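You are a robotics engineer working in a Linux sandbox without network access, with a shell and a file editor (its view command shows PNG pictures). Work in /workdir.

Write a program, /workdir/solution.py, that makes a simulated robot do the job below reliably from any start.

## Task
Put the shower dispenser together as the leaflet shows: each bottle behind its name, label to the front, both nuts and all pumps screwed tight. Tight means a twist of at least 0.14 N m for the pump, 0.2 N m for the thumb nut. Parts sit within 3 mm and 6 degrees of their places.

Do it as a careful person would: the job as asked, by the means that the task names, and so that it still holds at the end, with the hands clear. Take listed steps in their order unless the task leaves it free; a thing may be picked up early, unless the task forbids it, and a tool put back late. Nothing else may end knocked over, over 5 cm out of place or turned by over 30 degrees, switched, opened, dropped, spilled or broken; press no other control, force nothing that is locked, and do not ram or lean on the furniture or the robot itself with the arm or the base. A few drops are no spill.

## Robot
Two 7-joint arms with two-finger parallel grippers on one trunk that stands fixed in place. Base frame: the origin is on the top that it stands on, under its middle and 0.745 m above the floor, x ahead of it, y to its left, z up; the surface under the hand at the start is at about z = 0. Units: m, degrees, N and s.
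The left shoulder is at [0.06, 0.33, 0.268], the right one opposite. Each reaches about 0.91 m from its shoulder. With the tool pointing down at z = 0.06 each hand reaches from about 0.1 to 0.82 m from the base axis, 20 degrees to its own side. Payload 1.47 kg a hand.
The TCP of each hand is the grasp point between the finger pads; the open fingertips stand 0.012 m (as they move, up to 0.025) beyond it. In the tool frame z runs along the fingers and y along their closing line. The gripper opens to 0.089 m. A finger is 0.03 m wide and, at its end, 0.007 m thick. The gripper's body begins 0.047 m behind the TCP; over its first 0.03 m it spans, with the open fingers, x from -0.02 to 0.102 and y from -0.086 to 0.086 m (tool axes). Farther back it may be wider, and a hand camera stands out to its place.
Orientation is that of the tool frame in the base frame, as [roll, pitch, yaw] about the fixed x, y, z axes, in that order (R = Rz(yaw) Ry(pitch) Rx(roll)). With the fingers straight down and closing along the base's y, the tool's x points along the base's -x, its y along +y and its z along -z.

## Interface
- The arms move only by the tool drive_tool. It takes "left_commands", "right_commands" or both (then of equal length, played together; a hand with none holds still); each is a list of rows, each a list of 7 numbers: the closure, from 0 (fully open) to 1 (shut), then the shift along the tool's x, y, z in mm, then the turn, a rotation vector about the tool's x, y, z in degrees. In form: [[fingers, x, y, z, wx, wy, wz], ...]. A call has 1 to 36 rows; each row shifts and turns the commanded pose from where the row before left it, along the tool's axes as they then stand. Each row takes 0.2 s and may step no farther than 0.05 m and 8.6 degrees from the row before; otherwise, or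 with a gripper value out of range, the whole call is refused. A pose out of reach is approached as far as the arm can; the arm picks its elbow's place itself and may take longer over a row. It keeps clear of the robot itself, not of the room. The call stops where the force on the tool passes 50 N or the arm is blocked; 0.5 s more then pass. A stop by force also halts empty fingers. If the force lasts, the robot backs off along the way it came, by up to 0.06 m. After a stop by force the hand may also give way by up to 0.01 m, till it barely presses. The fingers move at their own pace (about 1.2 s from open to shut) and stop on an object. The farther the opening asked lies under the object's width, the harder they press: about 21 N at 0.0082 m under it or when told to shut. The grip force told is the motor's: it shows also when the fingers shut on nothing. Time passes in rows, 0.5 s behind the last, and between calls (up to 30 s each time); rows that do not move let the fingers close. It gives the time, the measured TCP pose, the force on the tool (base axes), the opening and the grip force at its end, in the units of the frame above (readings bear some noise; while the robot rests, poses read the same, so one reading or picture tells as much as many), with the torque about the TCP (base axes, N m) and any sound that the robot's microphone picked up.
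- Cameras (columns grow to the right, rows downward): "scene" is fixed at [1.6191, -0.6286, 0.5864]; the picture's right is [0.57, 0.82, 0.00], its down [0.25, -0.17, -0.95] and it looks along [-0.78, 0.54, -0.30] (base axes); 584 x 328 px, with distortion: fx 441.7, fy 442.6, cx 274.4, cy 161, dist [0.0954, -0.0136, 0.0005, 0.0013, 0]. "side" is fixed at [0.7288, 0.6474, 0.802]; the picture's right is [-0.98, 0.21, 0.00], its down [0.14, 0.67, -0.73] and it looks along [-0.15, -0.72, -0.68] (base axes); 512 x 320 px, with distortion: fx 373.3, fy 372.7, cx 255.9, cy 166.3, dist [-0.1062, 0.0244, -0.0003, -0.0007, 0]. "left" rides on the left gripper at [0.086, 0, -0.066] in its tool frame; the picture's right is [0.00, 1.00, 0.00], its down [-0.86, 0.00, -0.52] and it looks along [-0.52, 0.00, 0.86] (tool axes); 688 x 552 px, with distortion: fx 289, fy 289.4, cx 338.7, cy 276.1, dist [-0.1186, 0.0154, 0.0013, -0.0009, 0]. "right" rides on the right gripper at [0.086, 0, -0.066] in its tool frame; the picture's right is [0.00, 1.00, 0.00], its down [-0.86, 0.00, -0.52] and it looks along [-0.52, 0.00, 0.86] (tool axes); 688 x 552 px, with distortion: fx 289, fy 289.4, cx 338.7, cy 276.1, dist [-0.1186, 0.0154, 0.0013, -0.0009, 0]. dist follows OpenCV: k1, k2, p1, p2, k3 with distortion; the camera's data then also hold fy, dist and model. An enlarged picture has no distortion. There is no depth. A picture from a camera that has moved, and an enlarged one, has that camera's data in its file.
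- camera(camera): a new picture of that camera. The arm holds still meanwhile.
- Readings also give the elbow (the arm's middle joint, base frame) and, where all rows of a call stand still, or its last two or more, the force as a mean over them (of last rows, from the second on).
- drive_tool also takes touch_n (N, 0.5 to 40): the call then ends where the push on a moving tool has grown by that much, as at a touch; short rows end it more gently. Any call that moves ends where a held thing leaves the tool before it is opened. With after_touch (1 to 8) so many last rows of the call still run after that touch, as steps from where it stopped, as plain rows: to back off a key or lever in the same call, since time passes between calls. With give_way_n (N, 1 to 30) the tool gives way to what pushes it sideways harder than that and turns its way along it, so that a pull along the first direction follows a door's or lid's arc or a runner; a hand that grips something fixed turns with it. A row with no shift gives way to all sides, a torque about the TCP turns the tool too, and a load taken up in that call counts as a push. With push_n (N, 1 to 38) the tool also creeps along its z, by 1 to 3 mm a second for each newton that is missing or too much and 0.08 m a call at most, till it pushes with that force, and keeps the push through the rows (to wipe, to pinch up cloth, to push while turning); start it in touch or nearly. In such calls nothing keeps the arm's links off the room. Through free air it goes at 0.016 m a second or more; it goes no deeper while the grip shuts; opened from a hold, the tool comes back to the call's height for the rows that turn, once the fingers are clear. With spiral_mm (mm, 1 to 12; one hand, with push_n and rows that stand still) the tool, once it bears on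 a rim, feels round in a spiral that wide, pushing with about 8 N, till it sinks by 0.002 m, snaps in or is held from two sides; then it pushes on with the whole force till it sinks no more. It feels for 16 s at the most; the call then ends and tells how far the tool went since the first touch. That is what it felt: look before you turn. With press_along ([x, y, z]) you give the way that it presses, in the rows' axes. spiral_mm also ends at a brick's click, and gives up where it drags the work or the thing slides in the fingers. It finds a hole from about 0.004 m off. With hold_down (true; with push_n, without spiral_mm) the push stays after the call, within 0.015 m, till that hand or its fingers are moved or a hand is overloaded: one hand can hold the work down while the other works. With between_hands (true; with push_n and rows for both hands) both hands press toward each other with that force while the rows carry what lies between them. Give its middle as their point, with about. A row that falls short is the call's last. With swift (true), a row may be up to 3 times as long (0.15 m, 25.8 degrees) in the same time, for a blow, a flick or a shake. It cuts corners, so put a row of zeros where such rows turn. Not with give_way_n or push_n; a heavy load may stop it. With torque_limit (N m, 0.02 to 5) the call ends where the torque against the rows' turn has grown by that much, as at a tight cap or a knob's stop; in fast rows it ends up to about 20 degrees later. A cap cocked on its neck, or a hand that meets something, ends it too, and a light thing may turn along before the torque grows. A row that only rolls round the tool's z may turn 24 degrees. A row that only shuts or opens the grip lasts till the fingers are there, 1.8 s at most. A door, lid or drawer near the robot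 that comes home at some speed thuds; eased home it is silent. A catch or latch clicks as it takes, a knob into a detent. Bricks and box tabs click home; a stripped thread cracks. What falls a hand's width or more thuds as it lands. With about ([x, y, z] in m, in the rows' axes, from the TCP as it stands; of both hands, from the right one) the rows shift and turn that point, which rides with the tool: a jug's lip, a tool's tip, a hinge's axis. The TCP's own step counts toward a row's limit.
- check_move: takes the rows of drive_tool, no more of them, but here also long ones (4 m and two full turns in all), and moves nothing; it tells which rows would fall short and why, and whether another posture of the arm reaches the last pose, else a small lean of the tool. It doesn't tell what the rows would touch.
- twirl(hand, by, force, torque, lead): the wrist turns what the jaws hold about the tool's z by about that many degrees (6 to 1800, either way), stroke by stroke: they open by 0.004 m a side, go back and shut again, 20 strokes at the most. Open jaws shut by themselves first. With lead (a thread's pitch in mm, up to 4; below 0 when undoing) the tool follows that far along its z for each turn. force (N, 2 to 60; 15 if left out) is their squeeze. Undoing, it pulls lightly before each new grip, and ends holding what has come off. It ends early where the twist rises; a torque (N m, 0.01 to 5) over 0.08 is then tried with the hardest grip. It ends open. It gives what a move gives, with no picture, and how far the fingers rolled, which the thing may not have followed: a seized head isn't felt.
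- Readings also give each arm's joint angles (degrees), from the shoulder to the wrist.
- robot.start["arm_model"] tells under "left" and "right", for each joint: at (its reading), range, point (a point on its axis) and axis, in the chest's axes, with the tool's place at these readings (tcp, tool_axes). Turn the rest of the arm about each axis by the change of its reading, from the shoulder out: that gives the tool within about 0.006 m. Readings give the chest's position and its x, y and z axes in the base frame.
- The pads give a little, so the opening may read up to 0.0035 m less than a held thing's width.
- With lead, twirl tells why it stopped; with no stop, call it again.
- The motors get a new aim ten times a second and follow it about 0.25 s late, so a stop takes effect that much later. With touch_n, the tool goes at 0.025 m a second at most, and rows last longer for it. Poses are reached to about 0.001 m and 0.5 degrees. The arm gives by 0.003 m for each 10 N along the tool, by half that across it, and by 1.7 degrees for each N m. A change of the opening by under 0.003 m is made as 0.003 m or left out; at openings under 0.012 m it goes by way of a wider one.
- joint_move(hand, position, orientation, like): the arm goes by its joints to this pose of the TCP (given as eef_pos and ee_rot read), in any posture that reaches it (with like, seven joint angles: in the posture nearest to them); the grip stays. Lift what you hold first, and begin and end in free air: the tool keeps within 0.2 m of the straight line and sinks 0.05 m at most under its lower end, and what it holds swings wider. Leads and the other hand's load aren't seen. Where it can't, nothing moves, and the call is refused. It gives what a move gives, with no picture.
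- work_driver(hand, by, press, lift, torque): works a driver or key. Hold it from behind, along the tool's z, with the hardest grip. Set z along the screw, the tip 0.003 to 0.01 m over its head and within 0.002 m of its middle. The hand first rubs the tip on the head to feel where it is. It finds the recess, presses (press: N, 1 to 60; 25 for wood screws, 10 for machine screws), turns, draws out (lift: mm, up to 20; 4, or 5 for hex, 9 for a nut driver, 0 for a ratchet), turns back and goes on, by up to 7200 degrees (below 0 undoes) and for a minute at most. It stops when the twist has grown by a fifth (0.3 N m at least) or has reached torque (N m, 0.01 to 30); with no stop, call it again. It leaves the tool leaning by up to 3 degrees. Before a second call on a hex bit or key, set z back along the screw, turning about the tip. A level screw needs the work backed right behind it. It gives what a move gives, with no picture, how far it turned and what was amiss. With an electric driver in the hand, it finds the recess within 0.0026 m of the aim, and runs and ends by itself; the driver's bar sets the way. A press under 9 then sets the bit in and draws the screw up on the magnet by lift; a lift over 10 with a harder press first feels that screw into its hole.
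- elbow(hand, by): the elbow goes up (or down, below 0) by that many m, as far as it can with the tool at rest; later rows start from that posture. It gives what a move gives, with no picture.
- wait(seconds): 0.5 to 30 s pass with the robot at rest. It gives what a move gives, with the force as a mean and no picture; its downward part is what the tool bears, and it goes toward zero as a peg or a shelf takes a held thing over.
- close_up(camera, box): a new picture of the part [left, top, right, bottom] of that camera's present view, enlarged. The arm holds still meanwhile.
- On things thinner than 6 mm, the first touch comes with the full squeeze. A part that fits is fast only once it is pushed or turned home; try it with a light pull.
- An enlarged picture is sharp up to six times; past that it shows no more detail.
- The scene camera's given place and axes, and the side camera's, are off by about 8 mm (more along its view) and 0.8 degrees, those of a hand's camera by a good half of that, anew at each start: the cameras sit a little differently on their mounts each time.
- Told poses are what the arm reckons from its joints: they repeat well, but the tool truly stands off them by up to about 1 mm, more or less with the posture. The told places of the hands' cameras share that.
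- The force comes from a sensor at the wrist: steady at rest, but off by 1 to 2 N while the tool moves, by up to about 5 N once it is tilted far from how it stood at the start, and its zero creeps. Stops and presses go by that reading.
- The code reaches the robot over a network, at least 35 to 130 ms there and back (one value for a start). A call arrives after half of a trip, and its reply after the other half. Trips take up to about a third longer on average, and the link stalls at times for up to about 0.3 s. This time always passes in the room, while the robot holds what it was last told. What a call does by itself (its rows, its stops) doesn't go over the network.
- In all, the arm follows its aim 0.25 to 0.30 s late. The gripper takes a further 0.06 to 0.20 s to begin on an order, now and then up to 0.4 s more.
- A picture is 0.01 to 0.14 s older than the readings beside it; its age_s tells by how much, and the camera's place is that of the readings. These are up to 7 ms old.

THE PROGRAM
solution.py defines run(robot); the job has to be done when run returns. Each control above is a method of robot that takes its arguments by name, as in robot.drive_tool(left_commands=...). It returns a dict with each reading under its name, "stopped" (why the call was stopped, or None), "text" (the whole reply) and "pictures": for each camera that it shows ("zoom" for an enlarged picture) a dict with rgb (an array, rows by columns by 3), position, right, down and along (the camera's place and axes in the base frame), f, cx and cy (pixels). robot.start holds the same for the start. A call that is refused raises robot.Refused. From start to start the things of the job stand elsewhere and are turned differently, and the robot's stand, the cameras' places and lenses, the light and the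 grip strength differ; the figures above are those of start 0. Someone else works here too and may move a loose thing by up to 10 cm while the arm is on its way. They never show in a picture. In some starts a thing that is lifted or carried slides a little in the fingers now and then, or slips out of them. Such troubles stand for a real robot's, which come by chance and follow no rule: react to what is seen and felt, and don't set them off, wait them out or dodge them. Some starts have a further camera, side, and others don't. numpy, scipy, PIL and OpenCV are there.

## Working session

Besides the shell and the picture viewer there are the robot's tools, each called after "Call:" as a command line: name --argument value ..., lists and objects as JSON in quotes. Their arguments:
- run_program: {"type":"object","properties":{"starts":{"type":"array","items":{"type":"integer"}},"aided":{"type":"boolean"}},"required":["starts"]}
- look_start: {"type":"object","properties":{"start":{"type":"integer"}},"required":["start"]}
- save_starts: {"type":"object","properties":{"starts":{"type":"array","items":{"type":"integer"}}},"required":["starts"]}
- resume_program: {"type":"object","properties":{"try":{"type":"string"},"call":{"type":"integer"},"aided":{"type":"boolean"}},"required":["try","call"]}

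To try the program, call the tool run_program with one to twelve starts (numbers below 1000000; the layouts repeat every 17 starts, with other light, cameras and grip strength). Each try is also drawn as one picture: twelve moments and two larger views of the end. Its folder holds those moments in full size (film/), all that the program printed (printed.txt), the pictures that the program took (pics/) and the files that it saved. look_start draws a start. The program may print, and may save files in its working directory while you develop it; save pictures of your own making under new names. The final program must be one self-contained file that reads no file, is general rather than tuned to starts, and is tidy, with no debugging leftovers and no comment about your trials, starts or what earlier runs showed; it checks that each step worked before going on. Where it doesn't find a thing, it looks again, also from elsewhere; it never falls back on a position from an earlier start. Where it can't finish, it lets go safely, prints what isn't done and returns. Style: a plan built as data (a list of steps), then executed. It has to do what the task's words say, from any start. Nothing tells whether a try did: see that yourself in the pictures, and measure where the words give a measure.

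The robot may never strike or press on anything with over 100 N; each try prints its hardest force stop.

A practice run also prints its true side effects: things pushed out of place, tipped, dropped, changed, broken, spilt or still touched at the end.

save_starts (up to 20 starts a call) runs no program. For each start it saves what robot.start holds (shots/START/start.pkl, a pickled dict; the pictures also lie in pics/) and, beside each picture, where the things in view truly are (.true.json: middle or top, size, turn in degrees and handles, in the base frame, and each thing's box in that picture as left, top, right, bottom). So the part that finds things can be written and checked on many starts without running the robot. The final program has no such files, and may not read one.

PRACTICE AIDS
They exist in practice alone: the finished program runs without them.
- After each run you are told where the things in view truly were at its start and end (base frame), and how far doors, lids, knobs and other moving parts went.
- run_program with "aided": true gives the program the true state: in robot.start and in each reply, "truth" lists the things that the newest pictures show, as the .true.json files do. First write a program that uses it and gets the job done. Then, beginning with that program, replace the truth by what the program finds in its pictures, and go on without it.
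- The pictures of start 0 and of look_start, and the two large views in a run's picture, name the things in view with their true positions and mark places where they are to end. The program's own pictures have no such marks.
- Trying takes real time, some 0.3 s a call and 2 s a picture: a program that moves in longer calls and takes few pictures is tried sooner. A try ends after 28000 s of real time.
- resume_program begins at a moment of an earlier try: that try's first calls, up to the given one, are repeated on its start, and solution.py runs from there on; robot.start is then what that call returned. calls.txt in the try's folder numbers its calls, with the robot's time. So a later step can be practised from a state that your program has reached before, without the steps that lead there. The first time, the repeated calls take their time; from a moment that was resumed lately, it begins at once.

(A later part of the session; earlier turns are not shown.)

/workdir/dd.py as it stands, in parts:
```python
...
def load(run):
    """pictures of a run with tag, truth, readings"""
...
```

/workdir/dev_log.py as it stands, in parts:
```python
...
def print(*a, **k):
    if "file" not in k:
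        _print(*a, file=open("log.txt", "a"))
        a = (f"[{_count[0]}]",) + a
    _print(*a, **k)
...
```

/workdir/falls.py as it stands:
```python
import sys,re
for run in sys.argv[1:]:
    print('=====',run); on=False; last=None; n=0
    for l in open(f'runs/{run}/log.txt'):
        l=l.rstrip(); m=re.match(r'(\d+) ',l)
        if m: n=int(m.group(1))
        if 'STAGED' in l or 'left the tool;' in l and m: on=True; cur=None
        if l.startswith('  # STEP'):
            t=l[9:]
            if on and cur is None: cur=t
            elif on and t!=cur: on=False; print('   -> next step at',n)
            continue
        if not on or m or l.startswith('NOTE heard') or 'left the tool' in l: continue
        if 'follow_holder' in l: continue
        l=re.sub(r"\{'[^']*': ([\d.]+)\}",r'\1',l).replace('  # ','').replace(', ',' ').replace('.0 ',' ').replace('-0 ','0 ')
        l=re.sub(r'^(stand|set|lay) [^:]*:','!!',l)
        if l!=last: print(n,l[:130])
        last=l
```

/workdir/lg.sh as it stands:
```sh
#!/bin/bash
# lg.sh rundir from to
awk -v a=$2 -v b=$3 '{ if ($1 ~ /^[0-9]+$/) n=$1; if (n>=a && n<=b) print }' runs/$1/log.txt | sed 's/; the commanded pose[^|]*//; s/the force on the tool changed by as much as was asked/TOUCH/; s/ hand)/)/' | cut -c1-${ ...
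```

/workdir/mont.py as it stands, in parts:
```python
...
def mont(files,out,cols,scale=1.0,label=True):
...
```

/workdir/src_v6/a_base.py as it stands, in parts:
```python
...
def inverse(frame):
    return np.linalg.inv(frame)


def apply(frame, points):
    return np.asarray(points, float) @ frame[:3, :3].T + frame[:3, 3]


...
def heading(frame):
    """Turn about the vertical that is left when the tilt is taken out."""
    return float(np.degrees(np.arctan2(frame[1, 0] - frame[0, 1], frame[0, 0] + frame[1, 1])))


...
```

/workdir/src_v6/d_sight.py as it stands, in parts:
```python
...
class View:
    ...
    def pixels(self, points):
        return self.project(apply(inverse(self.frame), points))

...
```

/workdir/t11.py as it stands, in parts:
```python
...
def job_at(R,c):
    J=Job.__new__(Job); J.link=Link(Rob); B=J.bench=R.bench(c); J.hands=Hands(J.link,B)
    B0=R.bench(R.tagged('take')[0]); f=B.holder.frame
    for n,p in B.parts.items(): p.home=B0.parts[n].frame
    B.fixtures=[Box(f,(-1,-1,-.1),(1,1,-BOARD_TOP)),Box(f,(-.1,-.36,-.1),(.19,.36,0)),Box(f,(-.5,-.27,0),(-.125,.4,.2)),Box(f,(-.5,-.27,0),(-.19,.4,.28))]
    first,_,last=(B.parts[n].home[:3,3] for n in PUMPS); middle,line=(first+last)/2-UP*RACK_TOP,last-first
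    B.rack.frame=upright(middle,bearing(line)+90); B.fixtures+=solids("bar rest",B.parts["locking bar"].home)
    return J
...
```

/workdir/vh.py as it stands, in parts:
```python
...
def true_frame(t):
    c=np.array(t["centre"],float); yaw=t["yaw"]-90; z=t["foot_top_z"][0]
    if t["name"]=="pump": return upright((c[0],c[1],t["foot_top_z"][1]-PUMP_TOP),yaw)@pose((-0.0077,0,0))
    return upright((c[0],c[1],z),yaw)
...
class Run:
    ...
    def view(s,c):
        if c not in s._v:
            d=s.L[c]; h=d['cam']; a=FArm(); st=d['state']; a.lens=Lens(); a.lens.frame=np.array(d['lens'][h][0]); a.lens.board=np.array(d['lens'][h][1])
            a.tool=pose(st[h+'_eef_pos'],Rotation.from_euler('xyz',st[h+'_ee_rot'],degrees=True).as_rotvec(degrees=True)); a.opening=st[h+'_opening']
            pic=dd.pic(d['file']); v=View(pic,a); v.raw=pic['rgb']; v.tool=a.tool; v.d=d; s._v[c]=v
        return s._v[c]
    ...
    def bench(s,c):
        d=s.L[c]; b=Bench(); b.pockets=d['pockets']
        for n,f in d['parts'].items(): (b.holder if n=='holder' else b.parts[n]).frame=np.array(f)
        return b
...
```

```bash
cd /workdir && python3 falls.py 033_start4 | cut -c1-220 | head -40; ./lg.sh 033_start4 255 380 200 | cut -c1-200 | head -170; cat t31.py; cat t30.py
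```

```text
===== 033_start4
54 STAGED FALL of shampoo bottle [0.518 -0.112 0.29]
64 find shampoo bottle True 0.33 ('at' [41.7 -211.7 25.7 88.6 19.8 19.9])
74 find shampoo bottle True 0.14 [0.4 -0.2 -0.4 -0.3 0 -0.1]
74 recheck shower gel bottle 0.81 0.81 [-0.1 0.3 0.1 0 0 -0.4]
74 recheck hand soap bottle 0.84 0.84 [0.9 1.3 0 0 0 -2.2]
76 recheck shampoo bottle 0.9 0.9 [0.2 -0.1 0.4 0.3 0 0.1]
83 in_fingers shampoo bottle None 0.93 [0.3 1 -0.3 0.1 -0.1 -0.5]
95 find shampoo bottle True 0.18 ('at' [34.9 -220.8 25.2 89.8 -3.3 -3.8])
103 find shampoo bottle True 0.67 [-0.1 -0.3 -0.5 -0.3 0 0.6]
108 recheck shampoo bottle 0.77 0.77 [-0.1 0 -0.4 -0.1 0 -0.1]
118 in_fingers shampoo bottle None 0.07 [0 0.4 -0.1 0 -0.2 -0.2]
131 find shampoo bottle True 0.81 ('at' [30.2 -280.5 -0.1 0 0 0.4])
135 recheck shampoo bottle 0.92 0.92 [0.1 -0.2 0.1 0 0 -0.3]
141 in_fingers shampoo bottle None 0.55 [1.4 0.1 0.3 0.2 -0.4 0.2]
146 recheck shampoo bottle 0.65 0.65 [1.2 0 1.2 0 0 -0.4]
   -> next step at 146
180 find hand soap bottle True 0.32 ('at' [137.4 -313.4 -0.2 0 0 1.7])
182 recheck hand soap bottle 0.74 0.74 [0.2 -0.4 0.1 0 0 0.0]
188 in_fingers hand soap bottle None 0.27 [1.1 0 1.3 -0.1 0.1 0.0]
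193 recheck hand soap bottle 0.92 0.92 [1.6 0.8 1.4 0 0 0.3]
   -> next step at 193
220 STAGED FALL of thumb nut 1 [0.66 0.148 0.069]
231 find thumb nut 1 True 0.97 ('at' [147.1 178 0.2 0 0 -8.1])
244 find thumb nut 1 True 0.71 [-0.2 0.1 1.7 0 0 -0.7]
244 recheck thumb nut 2 0.97 0.97 [0.1 0 0 0 0 -0.2]
244 recheck pump 2 0.95 0.95 [-0.1 0 0 0 0 0.1]
244 recheck pump 3 0.94 0.94 [0.1 0.1 0 0 0 0.0]
248 recheck thumb nut 1 0.94 0.94 [0.5 -0.2 0 0 0 0.7]
254 in_fingers thumb nut 1 None 0.07 [-0.8 -0.2 -1.2 0 -0.2 0.0]
259 recheck thumb nut 1 0.94 0.94 [0.2 -0.5 -0.1 0 0 -0.0]
   -> next step at 259
490 STAGED FALL of pump 3 [0.57 0.132 0.283]
499 find pump 3 True 0.39 ('at' [70.5 215.6 39 -64.8 17 11.8])
513 find pump 3 True 0.1 [-0.5 -1.2 0.3 -1 -0.1 -0.3]
515 recheck pump 3 0.74 0.74 [0.1 -0.2 -0.7 0.5 0.3 -0.2]
517 !! the fingers met something on the way to the pump 3
526 find pump 3 True 0.17 ('at' [71 216 39.5 -65.9 18.8 17.0])
540 find pump 3 True 0.12 [-0.5 -0.8 0.3 0 -0.3 -10.4]
544 recheck pump 3 0.64 0.64 [0 -0.3 -0.8 0.2 0.1 -0.3]
255 475 l drive 2  [0.5131, -0.1482, 0.1795] [-179.9, -9.8, -46.7] F [-0.5, 0.1, -0.4] M [0.0, -0.06, 0.04] op 0.0256 27.9 j [37, 12, -8, 4] 
256 477 l drive 7 {'touch_n': 3.0} [0.5132, -0.1491, 0.1676] [-179.9, -9.9, -46.8] F [-0.4, -0.4, 0.3] M [-0.02, -0.09, 0.03] op 0.0252 28.1 j [38, 12, -8, 5] stopped in row 7 (left): TOUCH
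257 478 l drive 1  [0.5133, -0.1488, 0.1673] [-179.9, -9.9, -46.7] F [-0.3, 0.0, -0.2] M [0.0, -0.05, 0.03] op 0.0364 0.1 j [38, 12, -8, 5] 
258 479 l drive 4  [0.5056, -0.1404, 0.227] [-179.9, -9.9, -46.8] F [-0.1, -0.2, -0.1] M [0.03, -0.01, 0.01] op 0.0364 0.2 j [37, 13, -7, 4] 
259 camera left check<fit_part
  # follow_holder holder None {'holder': 0.97} [0.0, -0.1, 0.0, 0.0, -0.0, -0.0]
  # recheck thumb nut 1 0.94 {'thumb nut 1': 0.94} [0.2, -0.5, -0.1, 0.0, -0.0, -0.0]
  # STEP set thumb nut 2 on its thread
260 482 l drive 5 {'swift': 1.0} [0.506, -0.1409, 0.3203] [-179.9, -9.9, -46.8] F [-0.5, 0.1, -0.3] M [-0.01, -0.07, 0.04] op 0.0416 0.1 j [38, 13, -7, 3] 
261 484 l joint 0  [0.5694, 0.1616, 0.3197] [-179.9, 0.1, -88.0] F [-0.5, -0.3, 0.0] M [0.05, -0.08, 0.02] op 0.0412 0.1 j [16, 3, -1, -69] 
262 486 l drive 8  [0.5696, 0.1598, 0.1119] [-180.0, -0.2, -88.0] F [-0.4, 0.0, 0.0] M [-0.01, -0.07, 0.03] op 0.0412 0.0 j [15, 4, -1, -69] 
263 camera left take<fit_part
  # recheck thumb nut 2 0.91 {'thumb nut 2': 0.91} [0.1, -0.1, -0.0, 0.0, -0.0, -0.1]
264 487 l drive 2  [0.5694, 0.1598, 0.1068] [-180.0, -0.2, -88.0] F [-0.5, 0.3, 0.1] M [-0.03, -0.07, 0.03] op 0.0412 0.1 j [15, 4, -2, -68] 
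265 491 l drive 16 {'touch_n': 5.0} [0.5692, 0.1596, 0.0359] [-180.0, -0.2, -88.0] F [-0.2, 0.1, 0.0] M [-0.01, -0.03, 0.02] op 0.0412 0.1 j [17, 1, -1, -69] 
266 492 l drive 1  [0.5691, 0.1597, 0.0358] [-180.0, -0.2, -88.0] F [-0.3, 0.0, 0.1] M [0.01, -0.04, 0.03] op 0.0 15.0 j [17, 1, -1, -69] 
set thumb nut 2 on its thread: the fingers did not close on the thumb nut 2
267 494 l drive 1  [0.5691, 0.1597, 0.0358] [-180.0, -0.2, -88.0] F [-0.3, 0.1, 0.0] M [-0.02, -0.04, 0.03] op 0.014 0.0 j [17, 1, -1, -69] 
268 495 l drive 5  [0.5691, 0.1595, 0.0965] [-180.0, -0.2, -88.0] F [-0.2, -0.2, -0.2] M [0.02, -0.03, 0.03] op 0.014 0.1 j [17, 2, -1, -69] 
  # STEP set thumb nut 2 on its thread
269 497 l drive 7 {'swift': 1.0} [0.5079, 0.1286, 0.3199] [-180.0, -0.1, -159.0] F [-0.4, 0.0, -0.2] M [0.01, -0.06, 0.02] op 0.0888 0.1 j [13, 11, 0, -134] 
270 camera left look_around<search
271 500 l drive 9 {'swift': 1.0} [0.6019, 0.0974, 0.3194] [179.9, 0.2, -68.1] F [-0.4, 0.0, -0.3] M [-0.01, -0.05, 0.02] op 0.0888 0.1 j [20, 5, -2, -44] 
272 camera left look_around<search
273 502 l drive 9 {'swift': 1.0} [0.6324, 0.192, 0.32] [179.8, 0.2, 31.4] F [-0.3, -0.1, 0.0] M [0.02, -0.03, 0.03] op 0.0888 0.1 j [21, -10, 4, 42] 
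274 camera left look_around<search
275 505 l drive 9 {'swift': 1.0} [0.5385, 0.2229, 0.3203] [179.9, 0.0, 122.4] F [-0.3, 0.2, -0.2] M [-0.01, -0.06, 0.01] op 0.0888 0.0 j [30, -17, 1, 134] 
276 camera left look_around<search
  # find thumb nut 2 False {'thumb nut 2': 0.53} None
277 509 l drive 2 {'swift': 1.0} [0.5386, 0.2231, 0.3204] [179.9, 0.0, 122.4] F [-0.2, 0.1, -0.2] M [0.0, -0.04, 0.02] op 0.0888 0.0 j [30, -18, 1, 134] 
278 512 l joint 0  [0.2797, 0.3004, 0.4203] [-179.9, 0.0, -7.7] F [-0.3, 0.0, 0.0] M [0.0, -0.06, 0.03] op 0.0888 0.0 j [8, 0, 0, 0] 
279 514 r drive 2 {'swift': 1.0} [0.2997, -0.4202, 0.3995] [180.0, -0.2, -20.4] F [0.1, 0.2, -1.1] M [-0.04, 0.02, 0.0] op 0.0884 0.0 j [-20, 0, 0, 0] 
280 518 r joint 0  [0.4963, -0.0112, 0.3195] [179.9, 0.1, 171.2] F [0.2, 0.3, -1.0] M [-0.06, 0.03, 0.0] op 0.0884 0.1 j [32, 4, -1, -134] 
281 camera right look_around<search
282 520 r drive 9 {'swift': 1.0} [0.574, 0.0324, 0.3206] [-180.0, 0.3, 80.2] F [0.1, 0.4, -0.9] M [-0.07, 0.01, 0.0] op 0.0884 0.1 j [40, -9, 5, -47] 
283 camera right look_around<search
284 522 r drive 9 {'swift': 1.0} [0.6235, -0.0514, 0.3201] [-180.0, 0.2, -18.8] F [0.3, 0.1, -0.9] M [-0.03, 0.04, 0.0] op 0.0884 0.1 j [38, -23, 14, 39] 
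285 camera right look_around<search
286 525 r drive 9 {'swift': 1.0} [0.5475, -0.0969, 0.32] [179.7, -0.1, -109.5] F [0.2, 0.0, -0.7] M [-0.01, 0.04, 0.01] op 0.0884 0.1 j [60, -42, 11, 128] 
287 camera right look_around<search
  # find thumb nut 2 True {'thumb nut 2': 0.4} ('at', [-11.0, 255.2, 20.0, -36.4, 171.8, -19.4])
288 528 r drive 2 {'swift': 1.0} [0.5475, -0.0969, 0.3201] [179.7, -0.1, -109.5] F [0.4, 0.1, -0.8] M [-0.02, 0.07, 0.01] op 0.0884 0.1 j [60, -42, 11, 128] 
289 532 r joint 0  [0.2996, -0.4198, 0.4001] [-179.8, -0.1, -20.6] F [0.2, 0.1, -1.0] M [-0.03, 0.03, 0.01] op 0.0884 0.0 j [-20, 0, 0, 0] 
290 533 l drive 2 {'swift': 1.0} [0.28, 0.3004, 0.4204] [-179.9, -0.1, -7.7] F [-0.3, 0.0, 0.0] M [0.0, -0.06, 0.02] op 0.0888 0.1 j [8, 0, 0, 0] 
291 536 l joint 0  [0.4198, 0.1719, 0.3196] [179.9, -0.1, -158.7] F [-0.6, 0.1, -0.2] M [-0.02, -0.07, 0.03] op 0.0888 0.0 j [36, -10, -3, -132] 
292 camera left look_around<search
293 close_up left look_around<search
294 538 l drive 9 {'swift': 1.0} [0.5563, 0.1398, 0.3203] [-180.0, 0.0, -66.3] F [-0.5, -0.2, -0.2] M [0.02, -0.07, 0.02] op 0.0888 0.1 j [30, -10, 2, -47] 
295 camera left look_around<search
296 close_up left look_around<search
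297 541 l drive 9 {'swift': 1.0} [0.5891, 0.2775, 0.3209] [179.9, 0.1, 39.3] F [-0.5, 0.1, -0.2] M [0.0, -0.08, 0.04] op 0.0888 0.1 j [25, -22, 4, 42] 
298 camera left look_around<search
299 close_up left look_around<search
300 544 l drive 9 {'swift': 1.0} [0.4522, 0.309, 0.3198] [179.9, 0.0, 132.2] F [-0.4, -0.2, -0.4] M [0.04, -0.07, 0.03] op 0.0888 0.0 j [25, -19, -6, 141] 
301 camera left look_around<search
302 close_up left look_around<search
  # find thumb nut 2 False {'thumb nut 2': 0.03} None
303 548 l drive 3 {'swift': 1.0} [0.4523, 0.309, 0.3199] [179.8, 0.0, 132.2] F [-0.4, 0.0, -0.4] M [0.02, -0.06, 0.02] op 0.0888 0.1 j [25, -19, -6, 141] 
304 551 l joint 0  [0.2798, 0.3004, 0.4197] [179.9, -0.2, -7.8] F [0.0, 0.1, -0.3] M [0.0, -0.01, 0.03] op 0.0888 0.0 j [8, 0, 0, 0] 
305 552 r drive 2 {'swift': 1.0} [0.2999, -0.4199, 0.4002] [-179.8, -0.1, -20.7] F [0.4, 0.1, -1.1] M [-0.03, 0.06, 0.01] op 0.0884 0.0 j [-20, 0, 0, 0] 
306 556 r joint 0  [0.5209, -0.3328, 0.3199] [179.9, 0.0, -135.3] F [0.2, 0.1, -1.1] M [-0.02, 0.03, 0.01] op 0.0884 0.0 j [-6, 6, 0, 135] 
307 camera right look_around<search
308 558 r drive 9 {'swift': 1.0} [0.6183, -0.3237, 0.3196] [-180.0, 0.0, -44.5] F [0.4, 0.0, -1.1] M [-0.02, 0.07, 0.01] op 0.0884 0.0 j [-7, 9, -3, 47] 
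309 camera right look_around<search
310 560 r drive 9 {'swift': 1.0} [0.6082, -0.2246, 0.3196] [179.9, 0.0, 55.9] F [0.4, 0.0, -0.8] M [-0.01, 0.05, 0.01] op 0.0884 0.1 j [-7, 22, -7, -41] 
311 camera right look_around<search
312 563 r drive 9 {'swift': 1.0} [0.5098, -0.2349, 0.3199] [-180.0, 0.1, 147.0] F [0.5, 0.2, -1.2] M [-0.04, 0.08, 0.01] op 0.0884 0.0 j [-14, 25, 2, -136] 
313 camera right look_around<search
  # find thumb nut 2 False {'thumb nut 2': 0.17} None
314 566 r drive 3 {'swift': 1.0} [0.5099, -0.2348, 0.3199] [-180.0, 0.1, 147.0] F [0.5, 0.3, -1.2] M [-0.06, 0.07, 0.01] op 0.0884 0.1 j [-14, 25, 2, -136] 
315 569 r joint 0  [0.2998, -0.4201, 0.3997] [-180.0, 0.2, -20.7] F [0.4, 0.3, -1.0] M [-0.05, 0.07, 0.01] op 0.0884 0.0 j [-20, 0, 0, 0] 
316 570 l drive 2 {'swift': 1.0} [0.2799, 0.3004, 0.4197] [179.9, -0.2, -7.7] F [0.1, 0.0, -0.3] M [0.0, 0.0, 0.03] op 0.0888 0.1 j [8, 0, 0, 0] 
317 574 l joint 0  [0.5059, 0.1827, 0.3197] [179.8, 0.2, -153.1] F [-0.6, 0.1, -0.3] M [-0.01, -0.08, 0.03] op 0.0888 0.1 j [22, -4, 0, -134] 
318 camera left look_around<search
319 576 l drive 9 {'swift': 1.0} [0.6029, 0.1623, 0.3201] [179.7, 0.0, -62.2] F [-0.6, -0.1, -0.3] M [0.01, -0.09, 0.03] op 0.0888 0.1 j [23, -8, 3, -47] 
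320 camera left look_around<search
321 579 l drive 9 {'swift': 1.0} [0.6232, 0.2594, 0.3202] [179.6, 0.1, 37.6] F [-0.4, 0.0, -0.1] M [-0.01, -0.06, 0.04] op 0.0888 0.0 j [23, -21, 7, 40] 
322 camera left look_around<search
323 581 l drive 9 {'swift': 1.0} [0.5269, 0.2802, 0.3196] [179.9, 0.2, 128.7] F [-0.3, 0.1, 0.0] M [-0.02, -0.06, 0.04] op 0.0888 0.0 j [31, -25, -1, 136] 
324 camera left look_around<search
  # find thumb nut 2 False {'thumb nut 2': 0.25} None
set thumb nut 2 on its thread: the thumb nut 2 is not to be found
  # STEP set thumb nut 2 on its thread
325 584 l drive 3 {'swift': 1.0} [0.5384, 0.2227, 0.3197] [180.0, -0.2, 122.5] F [-0.3, 0.1, -0.2] M [0.0, -0.04, 0.02] op 0.0888 0.0 j [34, -22, 1, 135] 
326 camera left look_around<search
327 587 l drive 9 {'swift': 1.0} [0.6324, 0.1924, 0.3201] [179.9, -0.1, 31.6] F [-0.2, 0.3, -0.3] M [-0.04, -0.03, 0.03] op 0.0888 0.1 j [27, -19, 8, 41] 
328 camera left look_around<search
329 590 l drive 9 {'swift': 1.0} [0.6012, 0.098, 0.3204] [180.0, 0.0, -68.1] F [-0.5, 0.1, -0.3] M [-0.02, -0.07, 0.03] op 0.0888 0.0 j [24, -1, 0, -45] 
330 camera left look_around<search
331 592 l drive 9 {'swift': 1.0} [0.5068, 0.13, 0.3205] [-179.9, 0.0, -159.4] F [-0.2, 0.2, -0.6] M [-0.03, -0.02, 0.03] op 0.0888 0.1 j [17, 7, 0, -135] 
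332 camera left look_around<search
  # find thumb nut 2 False {'thumb nut 2': 0.7} None
333 596 l drive 2 {'swift': 1.0} [0.5069, 0.13, 0.3205] [-179.9, -0.1, -159.4] F [0.0, 0.3, -0.6] M [-0.03, -0.01, 0.03] op 0.0888 0.1 j [17, 7, 0, -135] 
334 600 l joint 0  [0.2797, 0.3002, 0.42] [179.9, 0.1, -7.6] F [-0.1, 0.1, -0.2] M [-0.01, -0.02, 0.02] op 0.0888 0.0 j [7, 0, 0, 0] 
335 601 r drive 2 {'swift': 1.0} [0.3, -0.4201, 0.3997] [-180.0, 0.2, -20.5] F [0.3, -0.1, -1.0] M [0.0, 0.06, 0.0] op 0.0884 0.0 j [-20, 0, 0, 0] 
336 604 r joint 0  [0.5473, -0.0961, 0.3199] [-179.8, 0.1, -109.4] F [0.6, 0.1, -0.7] M [-0.02, 0.08, 0.0] op 0.0884 0.2 j [26, 0, 0, 135] 
337 camera right look_around<search
338 606 r drive 9 {'swift': 1.0} [0.6234, -0.0512, 0.3202] [179.8, 0.3, -18.7] F [0.5, 0.1, -1.1] M [-0.03, 0.08, 0.0] op 0.0884 0.1 j [21, 10, -6, 48] 
339 camera right look_around<search
340 609 r drive 9 {'swift': 1.0} [0.5736, 0.0333, 0.3205] [-179.9, -0.1, 80.4] F [0.4, -0.2, -0.3] M [0.0, 0.04, -0.02] op 0.0884 0.0 j [22, 26, -16, -38] 
341 camera right look_around<search
342 610 r drive 2 {'swift': 1.0} [0.5734, 0.0332, 0.3205] [-179.9, 0.1, 80.3] F [0.5, 0.1, -1.2] M [-0.03, 0.07, 0.0] op 0.0884 0.0 j [22, 26, -16, -38] 
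343 613 r joint 0  [0.4966, -0.0115, 0.3204] [180.0, 0.0, 170.9] F [0.4, 0.2, -1.1] M [-0.04, 0.06, 0.0] op 0.0884 0.1 j [34, 2, 0, -134] 
344 camera right look_around<search
  # find thumb nut 2 True {'thumb nut 2': 0.5} ('at', [-9.9, 252.9, -0.1, -0.0, 0.0, -4.7])
345 617 r drive 2 {'swift': 1.0} [0.4966, -0.0114, 0.3202] [180.0, 0.0, 170.8] F [0.5, 0.4, -1.1] M [-0.07, 0.08, 0.0] op 0.0884 0.1 j [34, 2, 0, -134] 
346 620 r joint 0  [0.2993, -0.4205, 0.3999] [-179.9, -0.1, -20.6] F [0.8, 0.2, -1.1] M [-0.03, 0.13, 0.0] op 0.0884 0.0 j [-20, -1, 0, 0] 
347 621 l drive 2 {'swift': 1.0} [0.2801, 0.3, 0.4196] [179.9, 0.1, -7.7] F [-0.4, 0.2, 0.0] M [-0.02, -0.06, 0.03] op 0.0888 0.1 j [7, 0, 0, 0] 
348 624 l joint 0  [0.4521, 0.309, 0.32] [-179.7, 0.2, 131.9] F [-0.3, 0.1, -0.1] M [-0.01, -0.06, 0.02] op 0.0888 0.0 j [-15, 15, 5, 130] 
349 camera left look_around<search
350 close_up left look_around<search
351 627 l drive 9 {'swift': 1.0} [0.59, 0.277, 0.3199] [-179.7, -0.6, 39.5] F [-0.5, 0.1, -0.2] M [-0.02, -0.07, 0.02] op 0.0888 0.1 j [-9, 16, -4, 48] 
352 camera left look_around<search
353 close_up left look_around<search
354 630 l drive 9 {'swift': 1.0} [0.5572, 0.1388, 0.3192] [-179.8, 0.1, -66.1] F [-0.2, 0.0, 0.0] M [0.01, -0.04, 0.03] op 0.0888 0.0 j [-5, 29, -6, -41] 
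355 camera left look_around<search
356 close_up left look_around<search
357 631 l drive 3 {'swift': 1.0} [0.5573, 0.1389, 0.3192] [-179.8, 0.1, -66.0] F [-0.3, 0.0, 0.0] M [0.02, -0.06, 0.03] op 0.0888 0.1 j [-5, 29, -6, -41] 
358 634 l joint 0  [0.4196, 0.1718, 0.3198] [-179.7, -0.2, -158.8] F [-0.1, -0.1, 0.1] M [0.01, -0.02, 0.03] op 0.0888 0.0 j [35, -10, -3, -132] 
359 camera left look_around<search
360 close_up left look_around<search
  # find thumb nut 2 True {'thumb nut 2': 0.0} [-0.1, -0.8, 2.3, 0.0, 0.0, -0.9]
  # recheck pump 1 0.93 {'pump 1': 0.93} [-0.5, 0.3, 0.0, -0.0, -0.0, -1.4]
  # recheck pump 2 0.94 {'pump 2': 0.94} [0.5, 0.0, 0.0, -0.0, -0.0, -0.5]
  # recheck pump 3 0.83 {'pump 3': 0.83} [0.2, 0.0, -0.0, 0.0, -0.0, -0.2]
361 644 l drive 8 {'swift': 1.0} [0.4892, 0.1647, 0.1811] [180.0, 25.3, -105.0] F [-0.4, 0.2, -0.2] M [-0.01, -0.06, 0.02] op 0.0412 0.0 j [30, 2, -27, -59] 
362 646 l drive 4  [0.4886, 0.1656, 0.1059] [180.0, 25.3, -104.9] F [-0.5, 0.3, 0.0] M [-0.03, -0.09, -0.01] op 0.0412 0.0 j [30, 1, -30, -54] 
363 camera left take<grasp_for_goal
  # recheck thumb nut 2 0.91 {'thumb nut 2': 0.91} [0.0, -3.0, -0.1, -0.0, -0.0, -0.0]
364 647 l drive 2  [0.4893, 0.1643, 0.102] [180.0, 25.3, -104.9] F [-0.2, 0.6, -0.2] M [-0.07, -0.04, 0.01] op 0.0412 0.0 j [30, 1, -30, -54] 
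365 650 l drive 15 {'touch_n': 5.0} [0.4964, 0.193, 0.0383] [180.0, 25.3, -104.9] F [-0.3, 0.1, 0.0] M [-0.01, -0.06, 0.02] op 0.0412 0.0 j [28, -1, -36, -50] 
366 652 l drive 1  [0.4963, 0.193, 0.0382] [180.0, 25.3, -104.9] F [-0.3, -0.2, -0.1] M [0.0, -0.05, 0.01] op 0.0 21.9 j [28, -1, -36, -50] 
set thumb nut 2 on its thread: the fingers did not close on the thumb nut 2
367 653 l drive 1  [0.4963, 0.193, 0.0382] [180.0, 25.3, -104.9] F [-0.4, 0.1, -0.1] M [0.01, -0.07, 0.01] op 0.014 0.1 j [28, -1, -36, -50] 
368 655 l drive 5  [0.4896, 0.1678, 0.0931] [-180.0, 25.2, -104.9] F [-0.3, 0.1, -0.2] M [0.0, -0.06, 0.0] op 0.014 0.0 j [29, 2, -31, -53] 
  # STEP set thumb nut 2 on its thread
369 658 l drive 11 {'swift': 1.0} [0.4449, 0.1852, 0.3205] [-179.9, -0.1, -155.9] F [-0.4, 0.5, -0.4] M [-0.07, -0.06, 0.03] op 0.0888 0.1 j [28, -7, -2, -134] 
370 camera left look_around<search
371 660 l drive 9 {'swift': 1.0} [0.5408, 0.1612, 0.3202] [-179.9, -0.2, -64.6] F [-0.2, 0.1, 0.0] M [0.0, -0.05, 0.03] op 0.0888 0.1 j [24, -5, 0, -46] 
372 camera left look_around<search
373 663 l drive 9 {'swift': 1.0} [0.5648, 0.2569, 0.3202] [179.8, 0.1, 36.8] F [-0.3, -0.3, -0.2] M [0.03, -0.06, 0.03] op 0.0888 0.1 j [20, -12, 2, 44] 
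374 camera left look_around<search
375 665 l drive 9 {'swift': 1.0} [0.4678, 0.2807, 0.3202] [179.9, -0.3, 127.9] F [-0.4, 0.2, -0.2] M [-0.03, -0.05, 0.03] op 0.0888 0.1 j [22, -13, -3, 138] 
376 camera left look_around<search
  # find thumb nut 2 False {'thumb nut 2': 0.0} None
377 669 l drive 2 {'swift': 1.0} [0.4679, 0.2807, 0.3202] [179.9, -0.2, 127.9] F [-0.2, 0.2, -0.2] M [-0.02, -0.03, 0.03] op 0.0888 0.1 j [22, -13, -3, 138] 
378 673 l joint 0  [0.2794, 0.3001, 0.4194] [-179.8, 0.1, -7.9] F [-0.2, 0.3, 0.0] M [-0.03, -0.04, 0.03] op 0.0888 0.2 j [8, 0, 0, 0] 
379 674 r drive 2 {'swift': 1.0} [0.2996, -0.4204, 0.4] [-179.9, -0.1, -20.4] F [1.0, 0.3, -1.1] M [-0.05, 0.14, 0.0] op 0.0884 0.0 j [-20, -1, 0, 0] 
380 677 r joint 0  [0.4966, -0.011, 0.3201] [-179.8, -0.2, 171.1] F [0.5, 0.1, -0.9] M [-0.03, 0.07, 0.0] op 0.0884 0.0 j [34, 3, -1, -135] 
from t26 import *
R=Run('027_start35'); c=[c for c in R.tagged('take<fit_part') if np.array(R.L[c]['parts']['locking bar'])[2,3]>.1][0]
J=job_at(R,c); B=J.bench; H=B.holder.frame; p=B.parts[NUTS[0]]
print((inverse(H)@B.rack.frame)[:3,3]*1000, heading(H), H[:2,3]*1000)
def picks(J,p,n=8):
    B=J.bench; out=[]
    for (awk,hold,w),arm in product(holds_of(p,True),J.hands.arms):
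        pick=p.frame@off_the_floor(p,hold,w); pts=hand_above_tips(w+HANDLES[p.kind].play)
        if leant(pick)>66 or not(arm.reaches(pick) and arm.reaches(raised(pick,.15))): continue
        boxes=J.hands.obstacles(arm,p,True); worst=(9,)
        for b,u in SHIFT_PATH:
            P=apply(raised(backed(pick,b),u),pts)
            for bx in boxes:
                if clearance(P,[bx])<min(worst[0],.02):
                    d=bx.distance(P); worst=(d.min(),(b,u),(pts[d.argmin()]*1000).round().tolist(),(apply(inverse(B.holder.frame),(bx.low+bx.high)/2)*1000).round().tolist())
        out.append((round(worst[0]*1000,1),arm.name[0],round(awk,1),'yaw',round(wrap(tool_yaw(pick)-heading(B.holder.frame))),tool_lean(pick).round().tolist()[1],*worst[1:]))
    for o in sorted(out,key=lambda o:-o[0])[:n]: print('  ',o)
for xy in [(-5,257),(-9,248),(179,255),(76,274)]:
    p.frame=H@pose((xy[0]/1e3,xy[1]/1e3,0)); print(xy); picks(J,p,5)
"""MC: nuts moved by up to 10 cm, upright"""
from t11 import *
rng=np.random.default_rng(1); res=[]
runs=[('027_start33',),('027_start35',),('027_start40',),('029_start10',)]
for (run,) in runs:
    R=Run(run); c=[c for c in R.tagged('take<fit_part') if np.array(R.L[c]['parts']['locking bar'])[2,3]>.1][0]
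    J=job_at(R,c); B=J.bench; H=B.holder.frame
    if 'note_rest' in dir(B): B.note_rest()
    real=[Box(B.rack.frame,(-.021,y-.006*(y>0),0),(.021,y+.006*(y<0),.1)) for y in RACK_ENDS]+solids('holder',H)+solids('bar rest',B.parts['locking bar'].home)+[b for n in PUMPS for b in solids('pump',B.parts[n].frame)]
    n=0
    while n<int(sys.argv[1]):
        name=NUTS[n%2]; p=B.parts[name]; o=B.parts[NUTS[1-n%2]]; a=rng.uniform(0,6.283); r=rng.uniform(.04,.1)
        f=pose((r*np.cos(a),r*np.sin(a),0))@p.home; q=(inverse(H)@f)[:3,3]
        if q[0]>.18 or clearance(apply(f,ring(.014,.013)),real+solids('nut',o.frame))<.001: continue
        n+=1; p.frame=f; t0=time.process_time(); k=chain(J,p,False); p.frame=p.home
        res.append(k)
        if k: print(run,name,q[:2]*1000,k,round(time.process_time()-t0),'s',flush=True)
res=np.array(res); print('direct',(res==0).mean(),'shifted',(res>0).mean(),'none',(res<0).mean())
```

```bash
cd /workdir && cat vh.py; cat dd.py; cat t11.py; cat t26.py | head -30; ls runs | tail -12; ls runs/033_start4/pics | wc -l; cat mont.py | head -20
```

```text
"""offline harness: loads sources, rebuilds Views and bench state from saved runs (020+)"""
import re,json,glob,os,sys,types,time,numpy as np,cv2,dd
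sys.modules['vhG']=types.ModuleType('vhG'); G=sys.modules['vhG'].__dict__
for f in sorted(glob.glob('/workdir/src/[a-g]_*.py')): exec(compile(open(f).read(),f,'exec'),G)
globals().update({k:v for k,v in G.items() if not k.startswith('__')})
np.set_printoptions(precision=1,suppress=True,linewidth=200)
def true_frame(t):
    c=np.array(t["centre"],float); yaw=t["yaw"]-90; z=t["foot_top_z"][0]
    if t["name"]=="pump": return upright((c[0],c[1],t["foot_top_z"][1]-PUMP_TOP),yaw)@pose((-0.0077,0,0))
    return upright((c[0],c[1],z),yaw)
class FArm: pass
class Run:
    def __init__(s,run):
        s.name=run; s.L={d['call']:d for d in dd.load(run)}; s._v={}
    def view(s,c):
        if c not in s._v:
            d=s.L[c]; h=d['cam']; a=FArm(); st=d['state']; a.lens=Lens(); a.lens.frame=np.array(d['lens'][h][0]); a.lens.board=np.array(d['lens'][h][1])
            a.tool=pose(st[h+'_eef_pos'],Rotation.from_euler('xyz',st[h+'_ee_rot'],degrees=True).as_rotvec(degrees=True)); a.opening=st[h+'_opening']
            pic=dd.pic(d['file']); v=View(pic,a); v.raw=pic['rgb']; v.tool=a.tool; v.d=d; s._v[c]=v
        return s._v[c]
    def views(s,a,b): return [s.view(c) for c in s.L if a<=c<=b]
    def tagged(s,t): return [c for c,d in s.L.items() if t in d['tag']]
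    def bench(s,c):
        d=s.L[c]; b=Bench(); b.pockets=d['pockets']
        for n,f in d['parts'].items(): (b.holder if n=='holder' else b.parts[n]).frame=np.array(f)
        return b
    def truth(s,c,name): return [t for t in s.L[c]['truth'] or [] if t['name'] in name]
def err(f,t):
    d=inverse(t)@f; return np.r_[d[:3,3]*1000,turn_of(d)]
def draw(view,parts,scene=(),scale=2,box=None,reach=3,found=True):
    im=cv2.resize(view.raw[:,:,::-1],None,fx=scale,fy=scale,interpolation=cv2.INTER_CUBIC)
    allp=[]
    for p in parts:
        e=Edges(view,p,scene,reach); allp+=[view.pixels(apply(p.frame,[HEARTS.get(p.kind,(0,0,0))]))[0]]
        for px,n,m,w in zip(e.pixels,e.normals,e.miss,e.weight):
            q=(px+.5)*scale-.5; cv2.circle(im,tuple(int(x) for x in np.round(q*8)),8,(0,255,255),-1,cv2.LINE_AA,3)
            if w>.3 and found:
                q=(px+n*m+.5)*scale-.5; cv2.circle(im,tuple(int(x) for x in np.round(q*8)),6,(0,0,255),-1,cv2.LINE_AA,3)
    if box and len(allp):
        c=np.clip(np.mean(allp,0)*scale,box//2,np.array(im.shape[1::-1])-box//2).astype(int); im=im[c[1]-box//2:c[1]+box//2,c[0]-box//2:c[0]+box//2]
    return im
import json,glob,numpy as np,cv2,os
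def load(run):
    """pictures of a run with tag, truth, readings"""
    run=run if run.startswith('/') else '/workdir/runs/'+run
    fs=[f for f in sorted(glob.glob(run+'/pics/*.png'),key=lambda f:int(os.path.basename(f).split('_')[0])) if not os.path.basename(f).startswith('000_')]
    out=[]
    if not fs: return [json.loads(l) for l in open(run+'/truth.jsonl')]
    for f,l in zip(fs,open(run+'/truth.jsonl')):
        d=json.loads(l); d['file']=f; assert d['cams'][0] in f,(f,d['cams']); out.append(d)
    return out
def pic(f):
    d=json.load(open(f[:-4]+'.json')); d['rgb']=cv2.imread(f)[:,:,::-1].copy(); d['file']=f; return d
"""planner offline: staged fall states from logs"""
from vh import *
import pickle
class Rob:
    start=pickle.load(open('/workdir/shots/0/start.pkl','rb')); Refused=Exception
def job_at(R,c):
    J=Job.__new__(Job); J.link=Link(Rob); B=J.bench=R.bench(c); J.hands=Hands(J.link,B)
    B0=R.bench(R.tagged('take')[0]); f=B.holder.frame
    for n,p in B.parts.items(): p.home=B0.parts[n].frame
    B.fixtures=[Box(f,(-1,-1,-.1),(1,1,-BOARD_TOP)),Box(f,(-.1,-.36,-.1),(.19,.36,0)),Box(f,(-.5,-.27,0),(-.125,.4,.2)),Box(f,(-.5,-.27,0),(-.19,.4,.28))]
    first,_,last=(B.parts[n].home[:3,3] for n in PUMPS); middle,line=(first+last)/2-UP*RACK_TOP,last-first
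    B.rack.frame=upright(middle,bearing(line)+90); B.fixtures+=solids("bar rest",B.parts["locking bar"].home)
    return J
def say(J,p,g):
    if g is None: return 'NONE'
    k=p.frame@g.hold; a=g.arm
    dirn=lambda t: round(wrap(np.degrees(np.arctan2(t[1,2],t[0,2]))-a.azimuth(t[:3,3])))
    return f"{a.name[0]} cost {g.cost:.1f} goal tilt {tilt(g.goal):.0f} at {(inverse(J.bench.holder.frame)@g.goal)[:2,3]*1000} lean {leant(k):.0f}@{dirn(k)}->{leant(g.place):.0f}@{dirn(g.place)} spare {a.spare_reach(k):.2f} {a.spare_reach(g.place):.2f}"
def chain(J,p,verbose=True):
    H=J.hands
    for i in range(7):
        t0=time.process_time(); g=H.best_grasp(p,J.bench.next_places(p))
        if g and not fallen(p):
            if verbose: print('    final',say(J,p,g))
            return i
        if not g or g.cost>EASY: g=H.shifting_grasp(p,g.cost-2 if g else np.inf) or g
        if verbose: print('   ',say(J,p,g),g and g.width,round(time.process_time()-t0),'s')
        if g is None: return -1
        p.frame=g.goal
    return -1
if __name__=='__main__':
  for run,name,c in [('026_start0','hand soap bottle',97),('026_start0','thumb nut 1',151),('026_start0','pump 1',283),('026_start3','shower gel bottle',93),('026_start3','thumb nut 1',158),('026_start3','pump 3',377),('026_start6','pump 2',258),('026_start8','thumb nut 2',186),('026_start8','pump 1',220),('026_start10','shampoo bottle',70),('026_start10','shower gel bottle',136),('026_start10','hand soap bottle',157),('026_start10','thumb nut 1',239)]:
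    R=Run(run); c=min(k for k in R.L if k>=c); J=job_at(R,c); p=J.bench.parts[name]
    print(run,name,(inverse(J.bench.holder.frame)@p.frame)[:3,3]*1000,round(tilt(p.frame))); chain(J,p)
from t11 import *
def picks(J,p,n=8):
    B=J.bench; out=[]
    for (awk,hold,w),arm in product(holds_of(p,True),J.hands.arms):
        pick=p.frame@off_the_floor(p,hold,w); pts=hand_above_tips(w+HANDLES[p.kind].play)
        if leant(pick)>66 or not(arm.reaches(pick) and arm.reaches(raised(pick,.15))): continue
        boxes=J.hands.obstacles(arm,p,True); worst=(9,)
        for b,u in PICK_PATH:
            P=apply(raised(backed(pick,b),u),pts)
            for bx in boxes:
                if clearance(P,[bx])<min(worst[0],.02):
                    d=bx.distance(P); worst=(d.min(),(b,u),(pts[d.argmin()]*1000).round().tolist(),(apply(inverse(B.holder.frame),(bx.low+bx.high)/2)*1000).round().tolist())
        out.append((round(worst[0]*1000,1),arm.name[0],round(w*1000),(hold[:3,3]*1000).round().tolist(),'yaw',round(tool_yaw(pick)-heading(B.holder.frame)),tool_lean(pick).round().tolist(),*worst[1:]))
    for o in sorted(out,key=lambda o:-o[0])[:n]: print(o)
if __name__=='__main__':
    R=Run('028_start1'); cs=[544,547,550,553]; J=job_at(R,544); p=J.bench.parts['pump 2']; J.bench.find(p,[R.view(c) for c in cs],[p.frame],True,.95); picks(J,p,12)
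    print(); R=Run('028_start6'); J=job_at(R,317); p=J.bench.parts['pump 1']; picks(J,p,4)
029_start6
029_start8
030_start13
031_start13
032_start0
032_start3
032_start7
033_start13
033_start2
033_start4
033_start6
033_start8
466
import sys,cv2,numpy as np
def mont(files,out,cols,scale=1.0,label=True):
    ims=[cv2.imread(f) if isinstance(f,str) else f for f in files]
    ims=[cv2.resize(i,None,fx=scale,fy=scale,interpolation=cv2.INTER_AREA if scale<1 else cv2.INTER_CUBIC) for i in ims]
    h=max(i.shape[0] for i in ims);w=max(i.shape[1] for i in ims)
    rows=(len(ims)+cols-1)//cols
    M=np.zeros((rows*h,cols*w,3),np.uint8)
    for k,i in enumerate(ims):
        i=i.copy()
        if label and isinstance(files[k],str): cv2.putText(i,files[k][-34:],(3,12),0,0.4,(0,255,255),1)
        M[k//cols*h:k//cols*h+i.shape[0],k%cols*w:k%cols*w+i.shape[1]]=i
    cv2.imwrite(out,M)
if __name__=='__main__':
    mont(sys.argv[4:],sys.argv[1],int(sys.argv[2]),float(sys.argv[3]))
```

```bash
cd /workdir && cat > t35.py <<'E'
from t11 import *
from mont import mont
R=Run('033_start4'); B=R.bench(263); H=B.holder.frame
last=None
for c,d in R.L.items():
    if 255<c<480:
        for t in d['truth'] or []:
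            if 'nut' in t['name'] and t['centre'][2]<.05:
                q=(apply(inverse(H),t['centre'])*1000).round(1).tolist()
                if q!=last: print(c,q,t.get('foot_top_z'))
                last=q
J=job_at(R,263); print('rack',(inverse(H)@J.bench.rack.frame)[:3,3]*1000)
ims=[]
for c,q in [(281,(-10,258)),(283,(-10,258)),(285,(-10,258)),(287,(-10,258)),(356,(-10,258)),(360,(-10,258)),(363,(-10,258)),(381,(-10,268)),(383,(-10,268)),(385,(-10,268)),(387,(-10,268)),(372,(-10,268))]:
    c=min(k for k in R.L if k>=c); v=R.view(c); px=v.pixels(apply(H,[(q[0]/1e3,q[1]/1e3,.008)]))[0].astype(int)
    r=40 if v.focal[0]<400 and c!=363 else 120
    im=cv2.copyMakeBorder(v.raw[:,:,::-1],r,r,r,r,0)[px[1]:px[1]+2*r,px[0]:px[0]+2*r]
    im=cv2.resize(im,(240,240),interpolation=cv2.INTER_CUBIC); cv2.putText(im,str(c),(3,14),0,.5,(0,255,255)); ims.append(im)
mont(ims,'v/u.png',6)
E
python3 t35.py
```

```text
259 [55.4, 188.8, 8.3] [0.009, 0.025]
270 [-9.6, 251.8, 8.3] [0.009, 0.025]
370 [-9.6, 256.8, 8.3] [0.009, 0.025]
rack [ 45.1 269.5   0.9]
```

View /workdir/v/u.png

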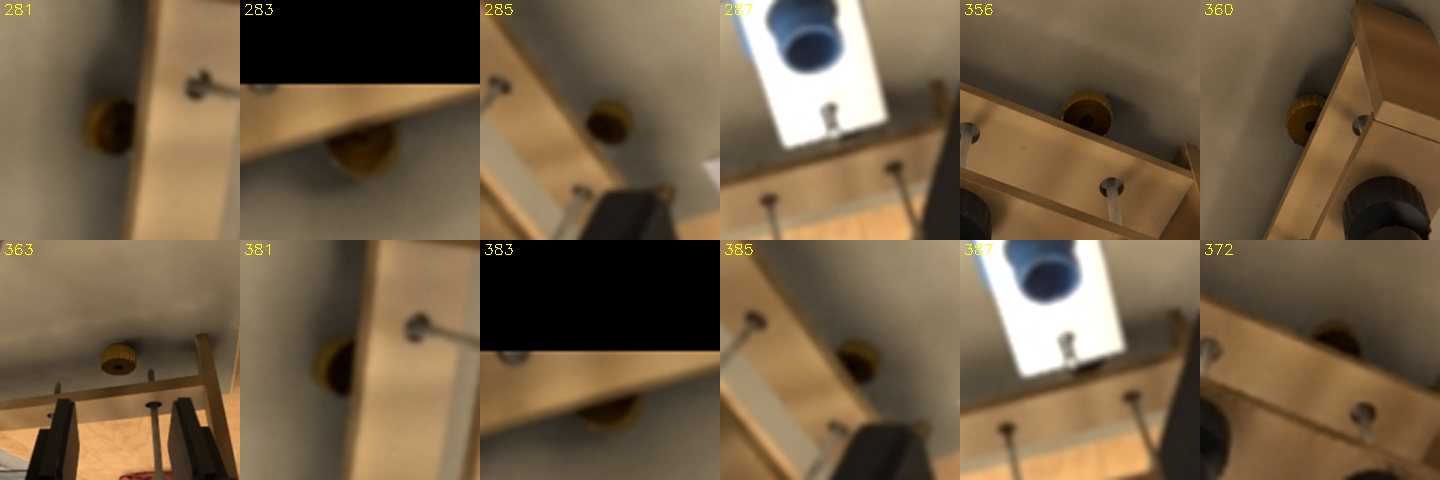

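```bash
cd /workdir && ls shots | tr '\n' ' '; ls shots/0 shots/0/pics; cat > t36.py <<'E'
from vh import *
for s in range(17):
    seen={}
    for f in glob.glob(f'shots/{s}/pics/*.true.json'):
        d=json.load(open(f)); d=d if isinstance(d,list) else d.get('things',d)
        for t in d: seen[(t['name'],tuple(t['centre']))]=t
    h=[t for t in seen.values() if 'holder' in t['name'] or 'dispenser' in t['name']][0]; H=true_frame(h)
    out=[]
    for t in seen.values():
        if any(k in t['name'] for k in('bottle','nut','pump','locking','holder')) and not 'water' in t['name']: continue
        q=(apply(inverse(H),t['centre'])*1000).round().astype(int)
        out.append(f"{t['name']}({q[0]},{q[1]}) {[round(x*1000) for x in t['size']]}")
    print(s,H[:2,3]*1000,round(heading(H)),'; '.join(out))
E
python3 t36.py
```

```text
0 1 10 11 12 13 14 15 16 2 3 4 5 6 7 8 9 shots/0:
pics
start.pkl

shots/0/pics:
000_left.json
000_left.png
000_left.true.json
000_right.json
000_right.png
000_right.true.json
000_scene.json
000_scene.png
000_scene.true.json
000_side.json
000_side.png
000_side.true.json
0 [235.   1.] 15 shower dispenser leaflet(0,0) [420, 193, 265]; beige work board(306,-114) [720, 290, 121]
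1 [515.  70.] 0 shower dispenser leaflet(-244,108) [420, 193, 265]; beige work board(45,0) [720, 290, 121]
2 [233.  99.] -1 shower dispenser leaflet(0,0) [420, 193, 265]; beige work board(327,-23) [720, 290, 121]
3 [220. -16.] -6 shower dispenser leaflet(0,0) [420, 193, 265]
4 [223.  19.] -4 shower dispenser leaflet(0,0) [420, 193, 265]; beige work board(340,-25) [720, 290, 121]
5 [261. 136.] 4 shower dispenser leaflet(0,0) [420, 193, 265]; beige work board(294,-87) [720, 290, 121]
6 [269. 297.] -23 shower dispenser leaflet(0,0) [420, 193, 265]; beige work board(275,-198) [720, 290, 121]
7 [204.   9.] 2 shower dispenser leaflet(0,0) [420, 193, 265]; beige work board(356,-1) [720, 290, 121]Traceback (most recent call last):
  File "/workdir/t36.py", line 12, in <module>
    out.append(f"{t['name']}({q[0]},{q[1]}) {[round(x*1000) for x in t['size']]}")
                                                                     ~^^^^^^^^
KeyError: 'size'
```

```bash
cd /workdir && cat > t36.py <<'E'
from vh import *
from mont import mont
R=Run('033_start4')
ims=[cv2.resize(R.view(363).raw[:,:,::-1],(409,328))]+[cv2.imread(f'shots/{s}/pics/000_scene.png') for s in (4,1,6,8,9,11,14,16)]
mont(ims,'v/u.png',3,0.85)
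names=set()
for f in glob.glob('shots/*/pics/*.true.json'):
    d=json.load(open(f)); d=d if isinstance(d,list) else d.get('things',d); names|={t['name'] for t in d}
print(names)
E
python3 t36.py
```

```text
{'red t-shirt', 'dispenser holder', 'locking bar', 'shower gel bottle', 'hand soap bottle', 'shower dispenser leaflet', 'thumb nut', 'shampoo bottle', 'beige work board', 'pump'}
```

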